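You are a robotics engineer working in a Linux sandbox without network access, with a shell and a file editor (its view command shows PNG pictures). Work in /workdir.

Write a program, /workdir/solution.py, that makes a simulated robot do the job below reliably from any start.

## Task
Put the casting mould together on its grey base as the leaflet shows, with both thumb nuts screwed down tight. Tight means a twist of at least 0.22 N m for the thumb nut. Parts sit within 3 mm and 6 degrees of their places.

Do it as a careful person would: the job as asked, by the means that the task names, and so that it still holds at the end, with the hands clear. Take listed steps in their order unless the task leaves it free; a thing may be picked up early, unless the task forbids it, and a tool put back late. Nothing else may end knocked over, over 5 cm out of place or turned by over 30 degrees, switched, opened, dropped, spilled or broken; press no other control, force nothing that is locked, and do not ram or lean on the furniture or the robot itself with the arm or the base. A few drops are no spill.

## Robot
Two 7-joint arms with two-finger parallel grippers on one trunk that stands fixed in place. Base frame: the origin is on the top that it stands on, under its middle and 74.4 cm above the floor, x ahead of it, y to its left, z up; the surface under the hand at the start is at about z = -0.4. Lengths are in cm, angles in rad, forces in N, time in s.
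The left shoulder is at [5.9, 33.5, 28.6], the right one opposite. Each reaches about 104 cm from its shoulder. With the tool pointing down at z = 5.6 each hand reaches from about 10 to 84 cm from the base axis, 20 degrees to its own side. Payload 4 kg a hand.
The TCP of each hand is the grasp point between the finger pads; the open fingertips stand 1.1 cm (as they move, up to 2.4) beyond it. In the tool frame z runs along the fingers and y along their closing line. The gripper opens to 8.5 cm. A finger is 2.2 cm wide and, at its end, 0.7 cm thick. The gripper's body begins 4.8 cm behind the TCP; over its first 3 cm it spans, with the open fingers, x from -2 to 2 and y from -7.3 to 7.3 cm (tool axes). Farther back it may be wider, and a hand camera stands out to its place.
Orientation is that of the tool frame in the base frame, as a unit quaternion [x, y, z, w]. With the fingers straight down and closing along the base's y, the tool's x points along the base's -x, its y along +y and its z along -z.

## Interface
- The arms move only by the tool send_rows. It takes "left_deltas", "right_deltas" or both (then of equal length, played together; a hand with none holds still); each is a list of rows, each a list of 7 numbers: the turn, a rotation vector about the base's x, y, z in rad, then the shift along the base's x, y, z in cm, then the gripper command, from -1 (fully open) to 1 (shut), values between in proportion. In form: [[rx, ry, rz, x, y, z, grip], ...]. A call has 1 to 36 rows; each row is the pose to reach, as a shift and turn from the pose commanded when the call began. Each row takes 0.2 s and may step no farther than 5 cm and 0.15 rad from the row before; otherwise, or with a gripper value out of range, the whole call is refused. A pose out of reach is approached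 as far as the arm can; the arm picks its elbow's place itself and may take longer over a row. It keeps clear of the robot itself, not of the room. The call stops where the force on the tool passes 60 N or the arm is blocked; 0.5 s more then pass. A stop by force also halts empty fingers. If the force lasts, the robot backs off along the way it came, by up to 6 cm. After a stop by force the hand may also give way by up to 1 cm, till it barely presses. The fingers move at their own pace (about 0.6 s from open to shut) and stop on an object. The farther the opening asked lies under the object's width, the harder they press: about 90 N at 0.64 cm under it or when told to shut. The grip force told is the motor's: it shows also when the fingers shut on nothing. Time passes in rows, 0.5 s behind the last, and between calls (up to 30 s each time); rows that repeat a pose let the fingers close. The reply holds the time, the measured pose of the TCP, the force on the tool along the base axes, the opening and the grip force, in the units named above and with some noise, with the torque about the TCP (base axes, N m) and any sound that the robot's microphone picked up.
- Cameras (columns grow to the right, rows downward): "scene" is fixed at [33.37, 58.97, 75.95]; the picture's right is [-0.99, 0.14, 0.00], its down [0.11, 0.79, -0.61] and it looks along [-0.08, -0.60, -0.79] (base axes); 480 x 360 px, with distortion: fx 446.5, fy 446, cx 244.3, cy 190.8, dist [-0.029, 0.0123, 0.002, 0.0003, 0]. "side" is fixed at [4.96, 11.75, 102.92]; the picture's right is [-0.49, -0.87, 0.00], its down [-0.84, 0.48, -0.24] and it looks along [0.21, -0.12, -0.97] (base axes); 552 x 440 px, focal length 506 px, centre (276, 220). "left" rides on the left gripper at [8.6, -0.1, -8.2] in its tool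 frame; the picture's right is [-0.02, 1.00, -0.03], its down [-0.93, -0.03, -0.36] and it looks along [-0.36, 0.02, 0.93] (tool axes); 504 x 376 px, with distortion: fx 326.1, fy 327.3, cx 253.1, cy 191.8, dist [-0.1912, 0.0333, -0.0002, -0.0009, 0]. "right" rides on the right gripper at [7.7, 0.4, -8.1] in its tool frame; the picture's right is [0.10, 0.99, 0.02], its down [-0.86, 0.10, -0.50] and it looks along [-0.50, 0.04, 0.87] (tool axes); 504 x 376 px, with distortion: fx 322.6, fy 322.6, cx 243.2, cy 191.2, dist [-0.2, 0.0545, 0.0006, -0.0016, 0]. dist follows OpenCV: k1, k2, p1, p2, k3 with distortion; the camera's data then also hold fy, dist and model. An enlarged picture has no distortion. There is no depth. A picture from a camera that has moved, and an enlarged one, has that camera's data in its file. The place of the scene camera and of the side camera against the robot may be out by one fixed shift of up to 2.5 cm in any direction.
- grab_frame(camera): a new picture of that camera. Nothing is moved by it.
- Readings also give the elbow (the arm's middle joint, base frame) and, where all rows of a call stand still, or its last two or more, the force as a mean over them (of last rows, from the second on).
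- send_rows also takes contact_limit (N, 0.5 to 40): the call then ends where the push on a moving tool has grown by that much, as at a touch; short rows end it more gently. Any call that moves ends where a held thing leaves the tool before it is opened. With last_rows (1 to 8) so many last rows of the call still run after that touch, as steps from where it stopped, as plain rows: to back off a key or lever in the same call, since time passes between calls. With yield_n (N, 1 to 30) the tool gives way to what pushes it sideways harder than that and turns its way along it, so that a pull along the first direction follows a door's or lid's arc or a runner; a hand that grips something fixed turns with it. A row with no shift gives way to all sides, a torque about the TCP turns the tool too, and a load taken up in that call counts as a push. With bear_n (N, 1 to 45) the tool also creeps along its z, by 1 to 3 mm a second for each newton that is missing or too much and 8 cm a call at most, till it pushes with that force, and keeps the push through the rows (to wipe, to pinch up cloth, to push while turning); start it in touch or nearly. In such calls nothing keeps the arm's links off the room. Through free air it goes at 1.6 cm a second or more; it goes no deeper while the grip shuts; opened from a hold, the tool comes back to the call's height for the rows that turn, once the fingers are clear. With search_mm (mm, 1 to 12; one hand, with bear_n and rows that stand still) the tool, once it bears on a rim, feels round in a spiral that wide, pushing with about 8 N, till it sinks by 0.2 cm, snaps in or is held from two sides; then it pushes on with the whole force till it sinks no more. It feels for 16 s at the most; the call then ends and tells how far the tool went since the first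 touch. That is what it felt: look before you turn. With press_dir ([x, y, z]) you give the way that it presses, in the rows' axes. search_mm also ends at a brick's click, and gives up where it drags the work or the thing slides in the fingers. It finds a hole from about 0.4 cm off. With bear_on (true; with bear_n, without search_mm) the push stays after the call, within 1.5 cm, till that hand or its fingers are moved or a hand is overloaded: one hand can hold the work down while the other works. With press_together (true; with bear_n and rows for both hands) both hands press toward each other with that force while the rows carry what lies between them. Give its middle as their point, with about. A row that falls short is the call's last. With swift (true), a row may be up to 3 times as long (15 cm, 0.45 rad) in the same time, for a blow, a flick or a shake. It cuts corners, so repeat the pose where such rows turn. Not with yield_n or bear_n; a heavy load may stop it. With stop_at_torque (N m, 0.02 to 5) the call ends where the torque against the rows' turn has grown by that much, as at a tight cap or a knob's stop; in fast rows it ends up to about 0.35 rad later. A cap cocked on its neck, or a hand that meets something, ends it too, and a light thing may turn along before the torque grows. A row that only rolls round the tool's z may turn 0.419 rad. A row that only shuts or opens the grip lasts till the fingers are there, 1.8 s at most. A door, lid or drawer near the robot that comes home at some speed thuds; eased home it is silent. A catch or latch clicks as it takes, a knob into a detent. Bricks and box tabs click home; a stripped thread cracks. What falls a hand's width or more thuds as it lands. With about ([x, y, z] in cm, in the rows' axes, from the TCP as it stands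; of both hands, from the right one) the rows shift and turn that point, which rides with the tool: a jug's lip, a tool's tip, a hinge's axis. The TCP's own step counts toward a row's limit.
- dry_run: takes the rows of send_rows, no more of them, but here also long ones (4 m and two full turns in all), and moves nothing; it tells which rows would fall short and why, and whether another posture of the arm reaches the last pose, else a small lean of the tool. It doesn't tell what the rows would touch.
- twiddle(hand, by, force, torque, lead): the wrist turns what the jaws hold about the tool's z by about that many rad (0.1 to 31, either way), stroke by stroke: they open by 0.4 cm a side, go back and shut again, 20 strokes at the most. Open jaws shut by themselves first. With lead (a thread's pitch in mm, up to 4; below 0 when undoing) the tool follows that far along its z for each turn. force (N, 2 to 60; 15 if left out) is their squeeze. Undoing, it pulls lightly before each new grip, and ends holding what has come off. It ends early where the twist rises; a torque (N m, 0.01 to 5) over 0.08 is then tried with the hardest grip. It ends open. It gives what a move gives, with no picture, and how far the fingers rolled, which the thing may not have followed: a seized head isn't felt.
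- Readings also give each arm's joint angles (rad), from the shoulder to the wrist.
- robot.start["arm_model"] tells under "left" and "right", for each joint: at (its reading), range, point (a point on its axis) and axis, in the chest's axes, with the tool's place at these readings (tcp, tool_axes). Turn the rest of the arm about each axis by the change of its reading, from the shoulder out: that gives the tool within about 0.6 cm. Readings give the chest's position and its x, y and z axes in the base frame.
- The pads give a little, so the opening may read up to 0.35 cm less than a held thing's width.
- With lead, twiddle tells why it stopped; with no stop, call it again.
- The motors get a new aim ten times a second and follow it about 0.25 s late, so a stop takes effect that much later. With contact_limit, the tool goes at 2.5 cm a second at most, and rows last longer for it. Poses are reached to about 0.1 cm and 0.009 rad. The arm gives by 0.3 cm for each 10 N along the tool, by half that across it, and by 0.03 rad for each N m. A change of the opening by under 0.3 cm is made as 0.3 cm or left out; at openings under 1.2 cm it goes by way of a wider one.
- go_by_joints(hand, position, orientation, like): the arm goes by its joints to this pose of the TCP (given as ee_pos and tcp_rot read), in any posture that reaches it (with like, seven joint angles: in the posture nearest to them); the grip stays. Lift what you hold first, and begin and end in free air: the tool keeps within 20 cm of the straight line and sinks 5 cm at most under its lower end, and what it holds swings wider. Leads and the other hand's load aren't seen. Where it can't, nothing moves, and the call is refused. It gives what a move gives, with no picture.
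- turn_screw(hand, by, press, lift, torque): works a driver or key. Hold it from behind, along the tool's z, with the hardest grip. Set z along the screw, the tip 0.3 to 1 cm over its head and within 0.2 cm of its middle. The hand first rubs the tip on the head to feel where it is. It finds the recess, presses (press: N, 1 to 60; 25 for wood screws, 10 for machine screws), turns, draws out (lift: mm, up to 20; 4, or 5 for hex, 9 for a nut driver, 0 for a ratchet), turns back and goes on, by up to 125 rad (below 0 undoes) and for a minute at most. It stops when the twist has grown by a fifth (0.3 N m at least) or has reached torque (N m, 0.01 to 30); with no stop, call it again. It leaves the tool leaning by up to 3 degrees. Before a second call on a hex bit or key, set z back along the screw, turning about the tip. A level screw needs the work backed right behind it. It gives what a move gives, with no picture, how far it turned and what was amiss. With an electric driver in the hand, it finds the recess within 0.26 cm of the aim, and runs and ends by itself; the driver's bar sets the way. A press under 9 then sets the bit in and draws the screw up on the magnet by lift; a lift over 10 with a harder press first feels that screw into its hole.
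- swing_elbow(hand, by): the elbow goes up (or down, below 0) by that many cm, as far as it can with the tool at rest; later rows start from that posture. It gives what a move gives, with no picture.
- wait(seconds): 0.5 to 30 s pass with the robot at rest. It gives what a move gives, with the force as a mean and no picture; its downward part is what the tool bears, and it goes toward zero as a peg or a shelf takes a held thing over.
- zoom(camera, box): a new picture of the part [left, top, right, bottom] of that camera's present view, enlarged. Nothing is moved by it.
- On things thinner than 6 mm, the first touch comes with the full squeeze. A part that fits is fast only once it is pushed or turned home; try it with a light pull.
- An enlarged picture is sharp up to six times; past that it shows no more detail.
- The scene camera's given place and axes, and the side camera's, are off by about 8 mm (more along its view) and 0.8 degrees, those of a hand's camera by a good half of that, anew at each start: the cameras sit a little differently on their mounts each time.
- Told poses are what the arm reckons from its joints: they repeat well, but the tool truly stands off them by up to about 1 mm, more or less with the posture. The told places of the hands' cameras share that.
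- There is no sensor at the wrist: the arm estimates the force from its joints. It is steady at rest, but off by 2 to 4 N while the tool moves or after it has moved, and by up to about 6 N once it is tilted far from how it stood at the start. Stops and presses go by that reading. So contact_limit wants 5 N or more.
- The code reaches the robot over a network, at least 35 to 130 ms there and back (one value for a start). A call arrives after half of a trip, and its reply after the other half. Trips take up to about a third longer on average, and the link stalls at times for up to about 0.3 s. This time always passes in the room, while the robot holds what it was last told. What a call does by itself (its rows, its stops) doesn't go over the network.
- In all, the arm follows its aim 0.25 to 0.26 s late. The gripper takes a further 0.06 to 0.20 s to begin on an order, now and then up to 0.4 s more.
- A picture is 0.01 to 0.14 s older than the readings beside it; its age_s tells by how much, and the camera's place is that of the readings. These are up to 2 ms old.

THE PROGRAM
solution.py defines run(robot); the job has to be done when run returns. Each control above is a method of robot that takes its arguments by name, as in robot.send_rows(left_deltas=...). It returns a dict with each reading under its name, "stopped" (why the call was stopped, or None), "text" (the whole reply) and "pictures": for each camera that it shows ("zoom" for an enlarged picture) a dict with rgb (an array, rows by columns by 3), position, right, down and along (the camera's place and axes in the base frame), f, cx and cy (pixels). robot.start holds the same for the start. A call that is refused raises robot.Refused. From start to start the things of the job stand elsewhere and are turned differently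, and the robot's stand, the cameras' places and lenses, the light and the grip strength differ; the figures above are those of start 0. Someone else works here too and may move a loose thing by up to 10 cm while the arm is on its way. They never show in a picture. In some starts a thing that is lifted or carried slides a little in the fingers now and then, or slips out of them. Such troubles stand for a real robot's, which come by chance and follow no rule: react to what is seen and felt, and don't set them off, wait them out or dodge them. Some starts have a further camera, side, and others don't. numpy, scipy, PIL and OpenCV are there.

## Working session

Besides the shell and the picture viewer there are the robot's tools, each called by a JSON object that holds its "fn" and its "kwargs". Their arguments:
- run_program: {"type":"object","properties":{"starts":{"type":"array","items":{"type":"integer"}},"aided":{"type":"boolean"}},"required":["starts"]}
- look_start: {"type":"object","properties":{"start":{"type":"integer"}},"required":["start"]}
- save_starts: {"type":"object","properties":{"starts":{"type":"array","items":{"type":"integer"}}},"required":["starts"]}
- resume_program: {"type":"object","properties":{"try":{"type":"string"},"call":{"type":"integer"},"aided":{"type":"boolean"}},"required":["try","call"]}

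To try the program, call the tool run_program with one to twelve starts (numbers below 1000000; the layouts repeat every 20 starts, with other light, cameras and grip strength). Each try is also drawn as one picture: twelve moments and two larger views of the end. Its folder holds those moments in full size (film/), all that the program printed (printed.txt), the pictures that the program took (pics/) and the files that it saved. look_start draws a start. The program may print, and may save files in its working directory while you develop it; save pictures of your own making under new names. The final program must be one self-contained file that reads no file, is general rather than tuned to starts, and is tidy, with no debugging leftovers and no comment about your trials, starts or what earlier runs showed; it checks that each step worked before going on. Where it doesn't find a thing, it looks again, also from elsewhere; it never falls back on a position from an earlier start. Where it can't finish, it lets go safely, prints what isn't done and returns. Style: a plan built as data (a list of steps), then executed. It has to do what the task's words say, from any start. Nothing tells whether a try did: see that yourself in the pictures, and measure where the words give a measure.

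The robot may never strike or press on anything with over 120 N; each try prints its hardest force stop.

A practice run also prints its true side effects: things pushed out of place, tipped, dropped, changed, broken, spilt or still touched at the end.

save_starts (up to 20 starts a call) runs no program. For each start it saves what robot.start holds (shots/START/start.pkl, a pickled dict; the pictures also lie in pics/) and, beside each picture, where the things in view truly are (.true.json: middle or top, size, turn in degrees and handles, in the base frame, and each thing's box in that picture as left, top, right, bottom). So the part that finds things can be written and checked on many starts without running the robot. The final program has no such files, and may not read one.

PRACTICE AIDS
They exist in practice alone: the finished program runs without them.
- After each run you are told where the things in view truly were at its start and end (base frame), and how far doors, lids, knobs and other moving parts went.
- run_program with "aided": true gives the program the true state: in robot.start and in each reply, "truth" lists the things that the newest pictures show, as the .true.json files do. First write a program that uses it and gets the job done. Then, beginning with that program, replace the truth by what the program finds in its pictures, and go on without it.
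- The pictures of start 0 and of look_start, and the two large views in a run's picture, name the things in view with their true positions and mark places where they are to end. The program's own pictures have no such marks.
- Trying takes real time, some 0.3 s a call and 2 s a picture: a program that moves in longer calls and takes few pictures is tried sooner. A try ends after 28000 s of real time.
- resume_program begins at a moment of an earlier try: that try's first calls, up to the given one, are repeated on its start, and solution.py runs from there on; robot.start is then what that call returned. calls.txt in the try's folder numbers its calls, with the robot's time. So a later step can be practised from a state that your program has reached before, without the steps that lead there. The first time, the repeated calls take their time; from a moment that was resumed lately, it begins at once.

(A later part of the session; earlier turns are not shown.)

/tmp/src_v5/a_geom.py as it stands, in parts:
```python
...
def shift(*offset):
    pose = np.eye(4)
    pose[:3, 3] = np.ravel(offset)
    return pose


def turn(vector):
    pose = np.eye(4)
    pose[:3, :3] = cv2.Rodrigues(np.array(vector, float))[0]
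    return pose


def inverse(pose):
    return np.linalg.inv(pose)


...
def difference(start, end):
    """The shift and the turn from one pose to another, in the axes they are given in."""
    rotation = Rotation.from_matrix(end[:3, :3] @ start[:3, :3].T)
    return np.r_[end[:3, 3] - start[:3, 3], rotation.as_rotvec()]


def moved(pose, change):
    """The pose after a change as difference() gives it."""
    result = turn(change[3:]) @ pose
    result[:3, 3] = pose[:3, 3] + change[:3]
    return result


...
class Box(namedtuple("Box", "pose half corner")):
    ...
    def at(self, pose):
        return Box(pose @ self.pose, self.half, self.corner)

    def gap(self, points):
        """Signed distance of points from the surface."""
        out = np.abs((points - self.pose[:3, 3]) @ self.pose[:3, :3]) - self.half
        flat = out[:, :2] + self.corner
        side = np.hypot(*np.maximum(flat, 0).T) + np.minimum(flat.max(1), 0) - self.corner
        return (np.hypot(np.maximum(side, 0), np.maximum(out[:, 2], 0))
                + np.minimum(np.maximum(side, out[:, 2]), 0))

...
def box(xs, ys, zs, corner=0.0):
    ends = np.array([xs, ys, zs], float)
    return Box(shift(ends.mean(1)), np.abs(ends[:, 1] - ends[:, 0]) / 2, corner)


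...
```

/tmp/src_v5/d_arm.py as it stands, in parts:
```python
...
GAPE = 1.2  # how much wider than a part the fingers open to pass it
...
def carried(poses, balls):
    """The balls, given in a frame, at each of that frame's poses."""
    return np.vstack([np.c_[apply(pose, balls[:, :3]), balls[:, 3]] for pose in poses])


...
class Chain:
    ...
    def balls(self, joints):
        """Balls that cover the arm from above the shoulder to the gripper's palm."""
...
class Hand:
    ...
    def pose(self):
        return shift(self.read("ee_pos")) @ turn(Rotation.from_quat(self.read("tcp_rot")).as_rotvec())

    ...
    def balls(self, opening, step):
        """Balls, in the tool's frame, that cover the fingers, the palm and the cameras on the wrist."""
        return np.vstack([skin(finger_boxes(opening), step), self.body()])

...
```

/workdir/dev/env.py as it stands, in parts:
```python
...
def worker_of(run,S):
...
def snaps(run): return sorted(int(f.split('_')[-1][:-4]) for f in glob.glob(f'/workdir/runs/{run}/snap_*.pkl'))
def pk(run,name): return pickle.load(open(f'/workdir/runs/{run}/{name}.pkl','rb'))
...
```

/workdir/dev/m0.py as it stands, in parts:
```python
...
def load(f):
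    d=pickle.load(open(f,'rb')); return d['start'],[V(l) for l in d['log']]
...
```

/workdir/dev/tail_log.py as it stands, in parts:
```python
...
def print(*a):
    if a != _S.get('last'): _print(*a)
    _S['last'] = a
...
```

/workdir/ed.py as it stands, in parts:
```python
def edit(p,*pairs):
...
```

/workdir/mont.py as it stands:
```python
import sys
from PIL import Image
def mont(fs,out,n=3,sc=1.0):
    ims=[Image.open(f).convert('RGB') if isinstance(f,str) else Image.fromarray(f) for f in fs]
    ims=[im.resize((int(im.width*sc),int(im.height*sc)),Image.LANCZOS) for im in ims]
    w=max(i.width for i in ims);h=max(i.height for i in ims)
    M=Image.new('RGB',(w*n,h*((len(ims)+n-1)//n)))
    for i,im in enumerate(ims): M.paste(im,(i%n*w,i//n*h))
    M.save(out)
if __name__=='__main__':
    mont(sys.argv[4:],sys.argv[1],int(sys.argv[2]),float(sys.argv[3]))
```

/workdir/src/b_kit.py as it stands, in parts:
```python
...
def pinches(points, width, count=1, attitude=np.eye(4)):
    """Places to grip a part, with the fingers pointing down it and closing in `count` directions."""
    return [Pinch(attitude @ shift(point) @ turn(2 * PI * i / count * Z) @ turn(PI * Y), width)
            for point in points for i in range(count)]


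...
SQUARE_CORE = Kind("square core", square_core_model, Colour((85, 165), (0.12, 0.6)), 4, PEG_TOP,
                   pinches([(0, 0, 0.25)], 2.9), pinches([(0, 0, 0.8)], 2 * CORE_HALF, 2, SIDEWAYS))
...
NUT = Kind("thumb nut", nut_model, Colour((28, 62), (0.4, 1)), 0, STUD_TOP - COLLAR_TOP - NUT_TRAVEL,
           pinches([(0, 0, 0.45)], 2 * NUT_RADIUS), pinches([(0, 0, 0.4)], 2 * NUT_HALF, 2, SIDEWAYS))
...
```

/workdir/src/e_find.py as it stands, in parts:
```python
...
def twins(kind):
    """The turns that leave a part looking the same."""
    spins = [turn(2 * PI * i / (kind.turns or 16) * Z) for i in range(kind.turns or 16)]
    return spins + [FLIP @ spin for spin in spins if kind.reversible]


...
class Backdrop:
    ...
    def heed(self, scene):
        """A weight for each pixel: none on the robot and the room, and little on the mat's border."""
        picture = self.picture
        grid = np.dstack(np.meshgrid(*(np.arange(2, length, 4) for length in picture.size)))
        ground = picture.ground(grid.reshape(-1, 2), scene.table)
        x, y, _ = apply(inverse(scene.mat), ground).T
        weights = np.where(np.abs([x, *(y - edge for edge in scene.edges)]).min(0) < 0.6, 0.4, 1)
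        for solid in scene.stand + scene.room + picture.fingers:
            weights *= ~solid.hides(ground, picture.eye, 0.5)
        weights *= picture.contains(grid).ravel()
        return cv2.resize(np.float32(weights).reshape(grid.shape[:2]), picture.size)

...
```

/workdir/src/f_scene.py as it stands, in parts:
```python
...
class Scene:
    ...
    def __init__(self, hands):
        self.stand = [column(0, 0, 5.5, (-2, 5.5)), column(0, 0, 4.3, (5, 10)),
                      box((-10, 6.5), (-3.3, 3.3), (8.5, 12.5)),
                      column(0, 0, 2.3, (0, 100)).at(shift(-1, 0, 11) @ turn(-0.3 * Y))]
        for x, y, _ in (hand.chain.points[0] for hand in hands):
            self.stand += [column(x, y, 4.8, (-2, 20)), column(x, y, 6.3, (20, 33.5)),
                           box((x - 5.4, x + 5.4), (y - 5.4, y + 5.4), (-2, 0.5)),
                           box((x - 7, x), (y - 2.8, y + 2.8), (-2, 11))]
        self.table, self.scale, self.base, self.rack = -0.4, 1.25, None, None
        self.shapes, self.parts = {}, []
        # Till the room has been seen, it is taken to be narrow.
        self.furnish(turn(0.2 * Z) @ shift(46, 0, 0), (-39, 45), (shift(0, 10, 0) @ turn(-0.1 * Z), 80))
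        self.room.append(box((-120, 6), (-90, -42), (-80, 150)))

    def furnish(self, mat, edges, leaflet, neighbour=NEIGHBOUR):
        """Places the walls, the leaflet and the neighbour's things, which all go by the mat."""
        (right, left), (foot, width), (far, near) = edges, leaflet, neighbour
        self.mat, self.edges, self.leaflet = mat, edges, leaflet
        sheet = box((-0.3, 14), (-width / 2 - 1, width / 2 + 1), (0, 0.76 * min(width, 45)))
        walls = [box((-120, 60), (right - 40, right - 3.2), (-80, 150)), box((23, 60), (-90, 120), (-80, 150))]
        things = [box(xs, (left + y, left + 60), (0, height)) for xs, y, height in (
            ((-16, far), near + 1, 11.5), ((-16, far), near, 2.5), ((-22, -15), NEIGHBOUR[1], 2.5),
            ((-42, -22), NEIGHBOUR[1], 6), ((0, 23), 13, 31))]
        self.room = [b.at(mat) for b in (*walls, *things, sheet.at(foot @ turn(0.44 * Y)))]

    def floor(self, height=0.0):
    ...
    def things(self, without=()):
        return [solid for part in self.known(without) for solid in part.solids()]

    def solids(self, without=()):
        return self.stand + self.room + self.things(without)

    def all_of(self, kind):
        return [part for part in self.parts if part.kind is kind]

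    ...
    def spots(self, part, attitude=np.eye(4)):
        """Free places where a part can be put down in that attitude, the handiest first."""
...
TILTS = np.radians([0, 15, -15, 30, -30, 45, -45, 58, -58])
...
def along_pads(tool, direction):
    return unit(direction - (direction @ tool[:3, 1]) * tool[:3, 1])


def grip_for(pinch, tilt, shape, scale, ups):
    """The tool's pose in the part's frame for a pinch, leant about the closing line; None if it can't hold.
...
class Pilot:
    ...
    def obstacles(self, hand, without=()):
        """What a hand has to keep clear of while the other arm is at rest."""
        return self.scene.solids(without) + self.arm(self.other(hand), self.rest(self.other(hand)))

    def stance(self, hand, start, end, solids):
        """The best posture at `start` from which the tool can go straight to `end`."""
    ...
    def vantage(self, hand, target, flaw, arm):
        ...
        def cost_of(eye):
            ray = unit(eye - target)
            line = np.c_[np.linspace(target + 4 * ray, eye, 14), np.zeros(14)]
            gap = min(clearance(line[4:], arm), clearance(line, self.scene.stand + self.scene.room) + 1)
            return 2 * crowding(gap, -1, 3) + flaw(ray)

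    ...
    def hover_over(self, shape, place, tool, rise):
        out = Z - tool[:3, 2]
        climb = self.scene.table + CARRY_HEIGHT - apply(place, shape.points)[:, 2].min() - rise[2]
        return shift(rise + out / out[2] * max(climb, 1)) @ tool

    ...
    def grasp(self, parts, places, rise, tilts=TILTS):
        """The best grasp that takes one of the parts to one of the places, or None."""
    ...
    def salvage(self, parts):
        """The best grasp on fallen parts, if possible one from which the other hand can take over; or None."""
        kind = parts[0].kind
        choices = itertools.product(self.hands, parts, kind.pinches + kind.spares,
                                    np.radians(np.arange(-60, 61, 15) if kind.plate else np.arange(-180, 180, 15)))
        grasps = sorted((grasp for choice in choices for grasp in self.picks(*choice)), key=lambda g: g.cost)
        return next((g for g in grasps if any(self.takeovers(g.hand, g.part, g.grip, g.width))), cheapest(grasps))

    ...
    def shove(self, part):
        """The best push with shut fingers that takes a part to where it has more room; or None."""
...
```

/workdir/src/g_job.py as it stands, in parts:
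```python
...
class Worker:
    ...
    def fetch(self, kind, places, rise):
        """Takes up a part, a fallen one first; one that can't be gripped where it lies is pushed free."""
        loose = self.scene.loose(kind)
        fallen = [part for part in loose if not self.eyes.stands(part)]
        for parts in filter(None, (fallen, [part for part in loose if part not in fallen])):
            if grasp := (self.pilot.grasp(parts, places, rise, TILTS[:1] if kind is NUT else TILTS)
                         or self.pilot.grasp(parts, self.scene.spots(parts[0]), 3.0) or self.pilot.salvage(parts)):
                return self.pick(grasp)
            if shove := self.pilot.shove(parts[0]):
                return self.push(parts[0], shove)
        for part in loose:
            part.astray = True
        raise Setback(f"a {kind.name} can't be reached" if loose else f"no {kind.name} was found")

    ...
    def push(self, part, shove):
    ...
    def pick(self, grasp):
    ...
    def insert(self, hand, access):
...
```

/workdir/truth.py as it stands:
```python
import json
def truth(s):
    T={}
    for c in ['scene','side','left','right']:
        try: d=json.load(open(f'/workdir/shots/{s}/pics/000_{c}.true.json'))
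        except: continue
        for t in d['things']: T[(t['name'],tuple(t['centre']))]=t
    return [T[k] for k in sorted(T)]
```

View /workdir/v/a.png

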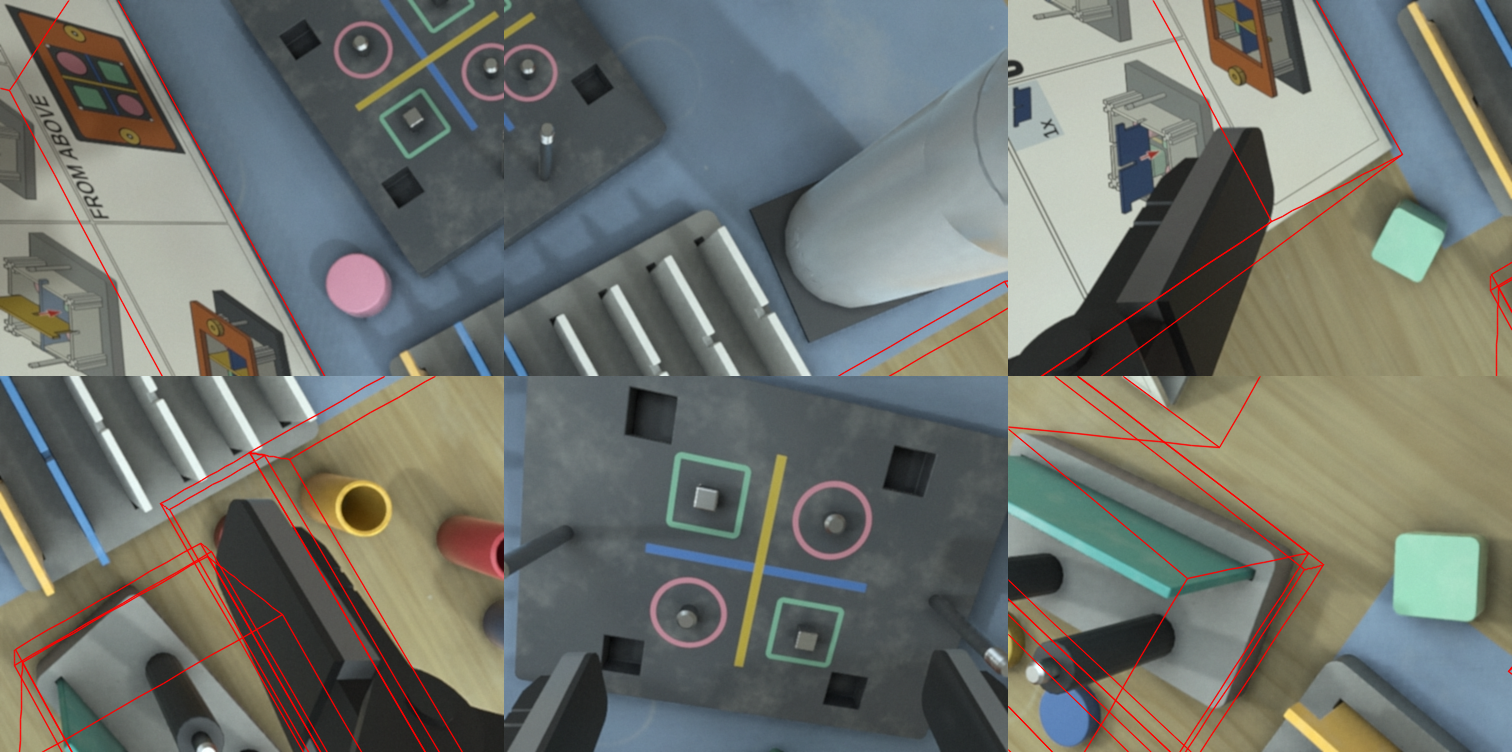

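```bash
cd /workdir; cat > dev/t34b.py <<'E'
import sys; sys.path.insert(0,'dev')
from env import *
run='037_start34'; S=pk(run,'snap_%d'%snaps(run)[0]); S['mat']=pickle.load(open('dev/layouts/14.pkl','rb'))['mat']
w=worker_of(run,S); sc=w.scene; P=w.pilot
part=max(sc.all_of(SQUARE_CORE),key=lambda p:p.pose[1,3]); hand=w.hands[0]
names=['rw','bw','ncard','nstand','n2','n3','nleaf','leaf']
groups=[(n,[b]) for n,b in zip(names,sc.room)]+[('things',sc.things([part])),('stand',sc.stand)]
pinch=SQUARE_CORE.pinches[0]; width=pinch.width*sc.scale; fingers=hand.balls(width+GAPE,.7)
for tilt in TILTS[:5]:
  for tw in twins(SQUARE_CORE):
    place=part.pose@tw; grip=grip_for(pinch,tilt,part.shape,sc.scale,[Z]); tool=place@grip; rise=3*along_pads(tool,Z)
    hov=P.hover_over(part.shape,place,tool,rise); path=[shift(rise*t)@tool for t in (0,.5,1)]; path+=[moved(path[2],difference(path[2],hov)*t) for t in (.3,.65,1)]
    B=carried(path,fingers); out=[]
    for n,g in groups:
        gaps=np.min([b.gap(B[:,:3])-B[:,3] for b in g],0); i=gaps.argmin()
        if gaps[i]<1: out.append('%s %.1f p%d %s'%(n,gaps[i],i//len(fingers),fingers[i%len(fingers)].round(1)))
    print(round(np.degrees(tilt)),(inverse(sc.mat)@tool)[:2,0].round(1),'%.1f'%P.stance(hand,hov,tool,P.obstacles(hand,[part])).cost,out)
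E
python3 dev/t34b.py
```

```text
0 [-0.8 -0.5] 0.8 ['ncard -0.0 p2 [-0.3  6.9 -5.   0. ]', 'leaf -1.2 p0 [ 0.9 -6.9 -5.   0. ]']
0 [ 0.5 -0.8] 0.7 ['ncard 0.0 p0 [-4.   0.  -9.   2.8]', 'leaf -4.6 p0 [ 8.7 -0.5 -8.6  3. ]']
0 [0.8 0.5] 0.7 ['ncard -0.0 p2 [ 0.3 -6.9 -5.   0. ]', 'leaf -1.2 p0 [-0.9  6.9 -5.   0. ]']
0 [-0.5  0.8] 0.7 ['ncard -3.0 p0 [ 8.7 -0.5 -8.6  3. ]', 'leaf -0.8 p0 [-4.   0.  -9.   2.8]']
15 [-0.8 -0.5] 0.6 ['ncard 0.2 p2 [ 0.9  6.9 -5.   0. ]', 'leaf -0.4 p0 [ 0.9 -6.9 -5.   0. ]']
15 [ 0.5 -0.8] inf ['ncard -2.4 p0 [-4.   0.  -9.   2.8]', 'leaf -2.2 p0 [ 8.7 -0.5 -8.6  3. ]']
15 [0.8 0.5] 1.6 ['ncard 0.6 p2 [ 0.9 -6.9 -5.   0. ]', 'leaf -1.2 p0 [ 0.9  6.9 -5.   0. ]']
15 [-0.5  0.8] inf ['ncard -0.5 p0 [ 8.7 -0.5 -8.6  3. ]', 'leaf -3.3 p0 [-4.   0.  -9.   2.8]']
-15 [-0.8 -0.5] 1.6 ['ncard 0.6 p2 [-0.9  6.9 -5.   0. ]', 'leaf -1.2 p0 [-0.9 -6.9 -5.   0. ]', 'things 0.3 p0 [ 8.7 -0.5 -8.6  3. ]']
-15 [ 0.5 -0.8] inf ['leaf -6.8 p0 [ 8.7 -0.5 -8.6  3. ]']
-15 [0.8 0.5] 0.3 ['ncard 0.2 p2 [-0.9 -6.9 -5.   0. ]', 'leaf -0.4 p0 [-0.9  6.9 -5.   0. ]']
-15 [-0.5  0.8] inf ['ncard -5.4 p0 [ 8.7 -0.5 -8.6  3. ]', 'nleaf 0.5 p5 [  5.6   3.  -16.3   2.4]']
30 [-0.7 -0.5] inf ['leaf 0.5 p0 [ 1.4 -5.5 -1.6  0. ]']
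30 [ 0.5 -0.7] inf ['ncard -4.3 p0 [-4.   0.  -9.   2.8]', 'things 0.8 p0 [-0.9  5.8 -4.1  0. ]']
30 [0.7 0.5] inf ['leaf -1.0 p0 [-0.8  5.5 -1.6  0. ]', 'things 0.1 p0 [-4.   0.  -9.   2.8]']
30 [-0.5  0.7] inf ['leaf -5.2 p0 [-4.   0.  -9.   2.8]']
-30 [-0.7 -0.5] inf ['leaf -1.0 p0 [ 0.8 -5.5 -1.6  0. ]', 'things -2.0 p0 [ 8.7 -0.5 -8.6  3. ]']
-30 [ 0.5 -0.7] inf ['leaf -8.4 p0 [ 8.7 -0.5 -8.6  3. ]']
-30 [0.7 0.5] inf ['nleaf -0.6 p5 [  5.6  -3.  -16.3   2.4]', 'leaf 0.5 p0 [-1.4  5.5 -1.6  0. ]']
-30 [-0.5  0.7] inf ['ncard -7.1 p0 [ 8.7 -0.5 -8.6  3. ]', 'nstand 0.6 p0 [ 8.7 -0.5 -8.6  3. ]', 'nleaf 1.0 p0 [  5.6   3.  -16.3   2.4]', 'things 0.8 p0 [ 0.9 -5.8 -4.1  0. ]']
```

```bash
cd /workdir; grep -n "\.room\|\.stand\b" src/*.py; cat > /tmp/e3.py <<'E'
from ed import edit
edit('f',
 ('''        self.shapes, self.parts = {}, []
''','''        self.shapes, self.parts = {}, []
        self.squeeze = 0.0  # how much of the margin round the room's things is given up
'''),
 ('self.room.append(box((-120, 6)','self.walls.append(box((-120, 6)'),
 ('''        self.room = [b.at(mat) for b in (*walls, *things, sheet.at(foot @ turn(0.44 * Y)))]
''','''        self.walls = [b.at(mat) for b in walls]
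        self.room = [b.at(mat) for b in (*things, sheet.at(foot @ turn(0.44 * Y)))]

    def fixtures(self):
        return self.stand + self.walls + [b._replace(half=b.half - self.squeeze) for b in self.room]
'''),
 ('return self.stand + self.room + self.things(without)','return self.fixtures() + self.things(without)'),
 ('self.scene.stand + self.scene.room','self.scene.fixtures()'))
edit('e',('scene.stand + scene.room','scene.fixtures()'))
edit('g',
 (('''        for parts in filter(None, (fallen,''','''        for part in loose:
            part.astray = True'''),'''        groups = filter(None, (fallen, [part for part in loose if part not in fallen]))
        for parts, squeeze in itertools.product(groups, (0, 0.7, 1.2)):
            self.scene.squeeze = squeeze
            if grasp := (self.pilot.grasp(parts, places, rise, TILTS[:1] if kind is NUT else TILTS)
                         or self.pilot.grasp(parts, self.scene.spots(parts[0]), 3.0) or self.pilot.salvage(parts)):
                return self.pick(grasp)
            if squeeze and (shove := self.pilot.shove(parts[0])):
                return self.push(parts[0], shove)
'''))
E
PYTHONPATH=. python3 /tmp/e3.py; sed -n '/def fetch/,/def place/p' src/g_job.py; ./build.sh dev/tail_log.py;  (python3 dev/mock.py 34 & python3 dev/mock.py 14; wait) 2>&1 | cut -c1-260
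```

```text
src/e_find.py:143:        for solid in scene.stand + scene.room + picture.fingers:
src/f_scene.py:26:        self.stand = [column(0, 0, 5.5, (-2, 5.5)), column(0, 0, 4.3, (5, 10)),
src/f_scene.py:30:            self.stand += [column(x, y, 4.8, (-2, 20)), column(x, y, 6.3, (20, 33.5)),
src/f_scene.py:37:        self.room.append(box((-120, 6), (-90, -42), (-80, 150)))
src/f_scene.py:48:        self.room = [b.at(mat) for b in (*walls, *things, sheet.at(foot @ turn(0.44 * Y)))]
src/f_scene.py:61:        return self.stand + self.room + self.things(without)
src/f_scene.py:243:            gap = min(clearance(line[4:], arm), clearance(line, self.scene.stand + self.scene.room) + 1)
src/g_job.py:131:                             hidden + scene.things() + scene.stand)
src/g_job.py:158:        return clearance(np.array([[*pose[:3, 3], 0.7]]), self.scene.things() + self.scene.stand) > 0
    def fetch(self, kind, places, rise):
        """Takes up a part, a fallen one first; one that can't be gripped where it lies is pushed free."""
        loose = self.scene.loose(kind)
        fallen = [part for part in loose if not self.eyes.stands(part)]
        groups = filter(None, (fallen, [part for part in loose if part not in fallen]))
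        for parts, squeeze in itertools.product(groups, (0, 0.7, 1.2)):
            self.scene.squeeze = squeeze
            if grasp := (self.pilot.grasp(parts, places, rise, TILTS[:1] if kind is NUT else TILTS)
                         or self.pilot.grasp(parts, self.scene.spots(parts[0]), 3.0) or self.pilot.salvage(parts)):
                return self.pick(grasp)
            if squeeze and (shove := self.pilot.shove(parts[0])):
                return self.push(parts[0], shove)
        for part in loose:
            part.astray = True
        raise Setback(f"a {kind.name} can't be reached" if loose else f"no {kind.name} was found")

    def place(self, hand, places, rise):
The mould is put together, with both thumb nuts tight.
34 robot 1265s cpu 37s seated 17 r15:1.9 GNONE GNONE SNONE l15:3.5 r0:0.7 r0:1.1 r0:0.7 l0:0.8 r0:0.8 r0:1.0 r0:1.1 r15:1.4 r15:1.7 r30:4.7 r15:1.6 l0:1.4 r0:2.0 r0:1.9 GNONE r15:1.1 r0:0.2
The mould is put together, with both thumb nuts tight.
14 robot 1268s cpu 38s seated 17 r0:1.9 GNONE GNONE SNONE l15:3.5 r0:0.6 r0:1.4 r0:0.7 l0:0.8 r0:0.8 r0:1.0 r0:1.1 r15:1.4 r15:1.7 r30:4.6 r15:1.6 l0:1.2 r0:2.0 r0:1.9 GNONE r15:1.1 r0:0.2
```

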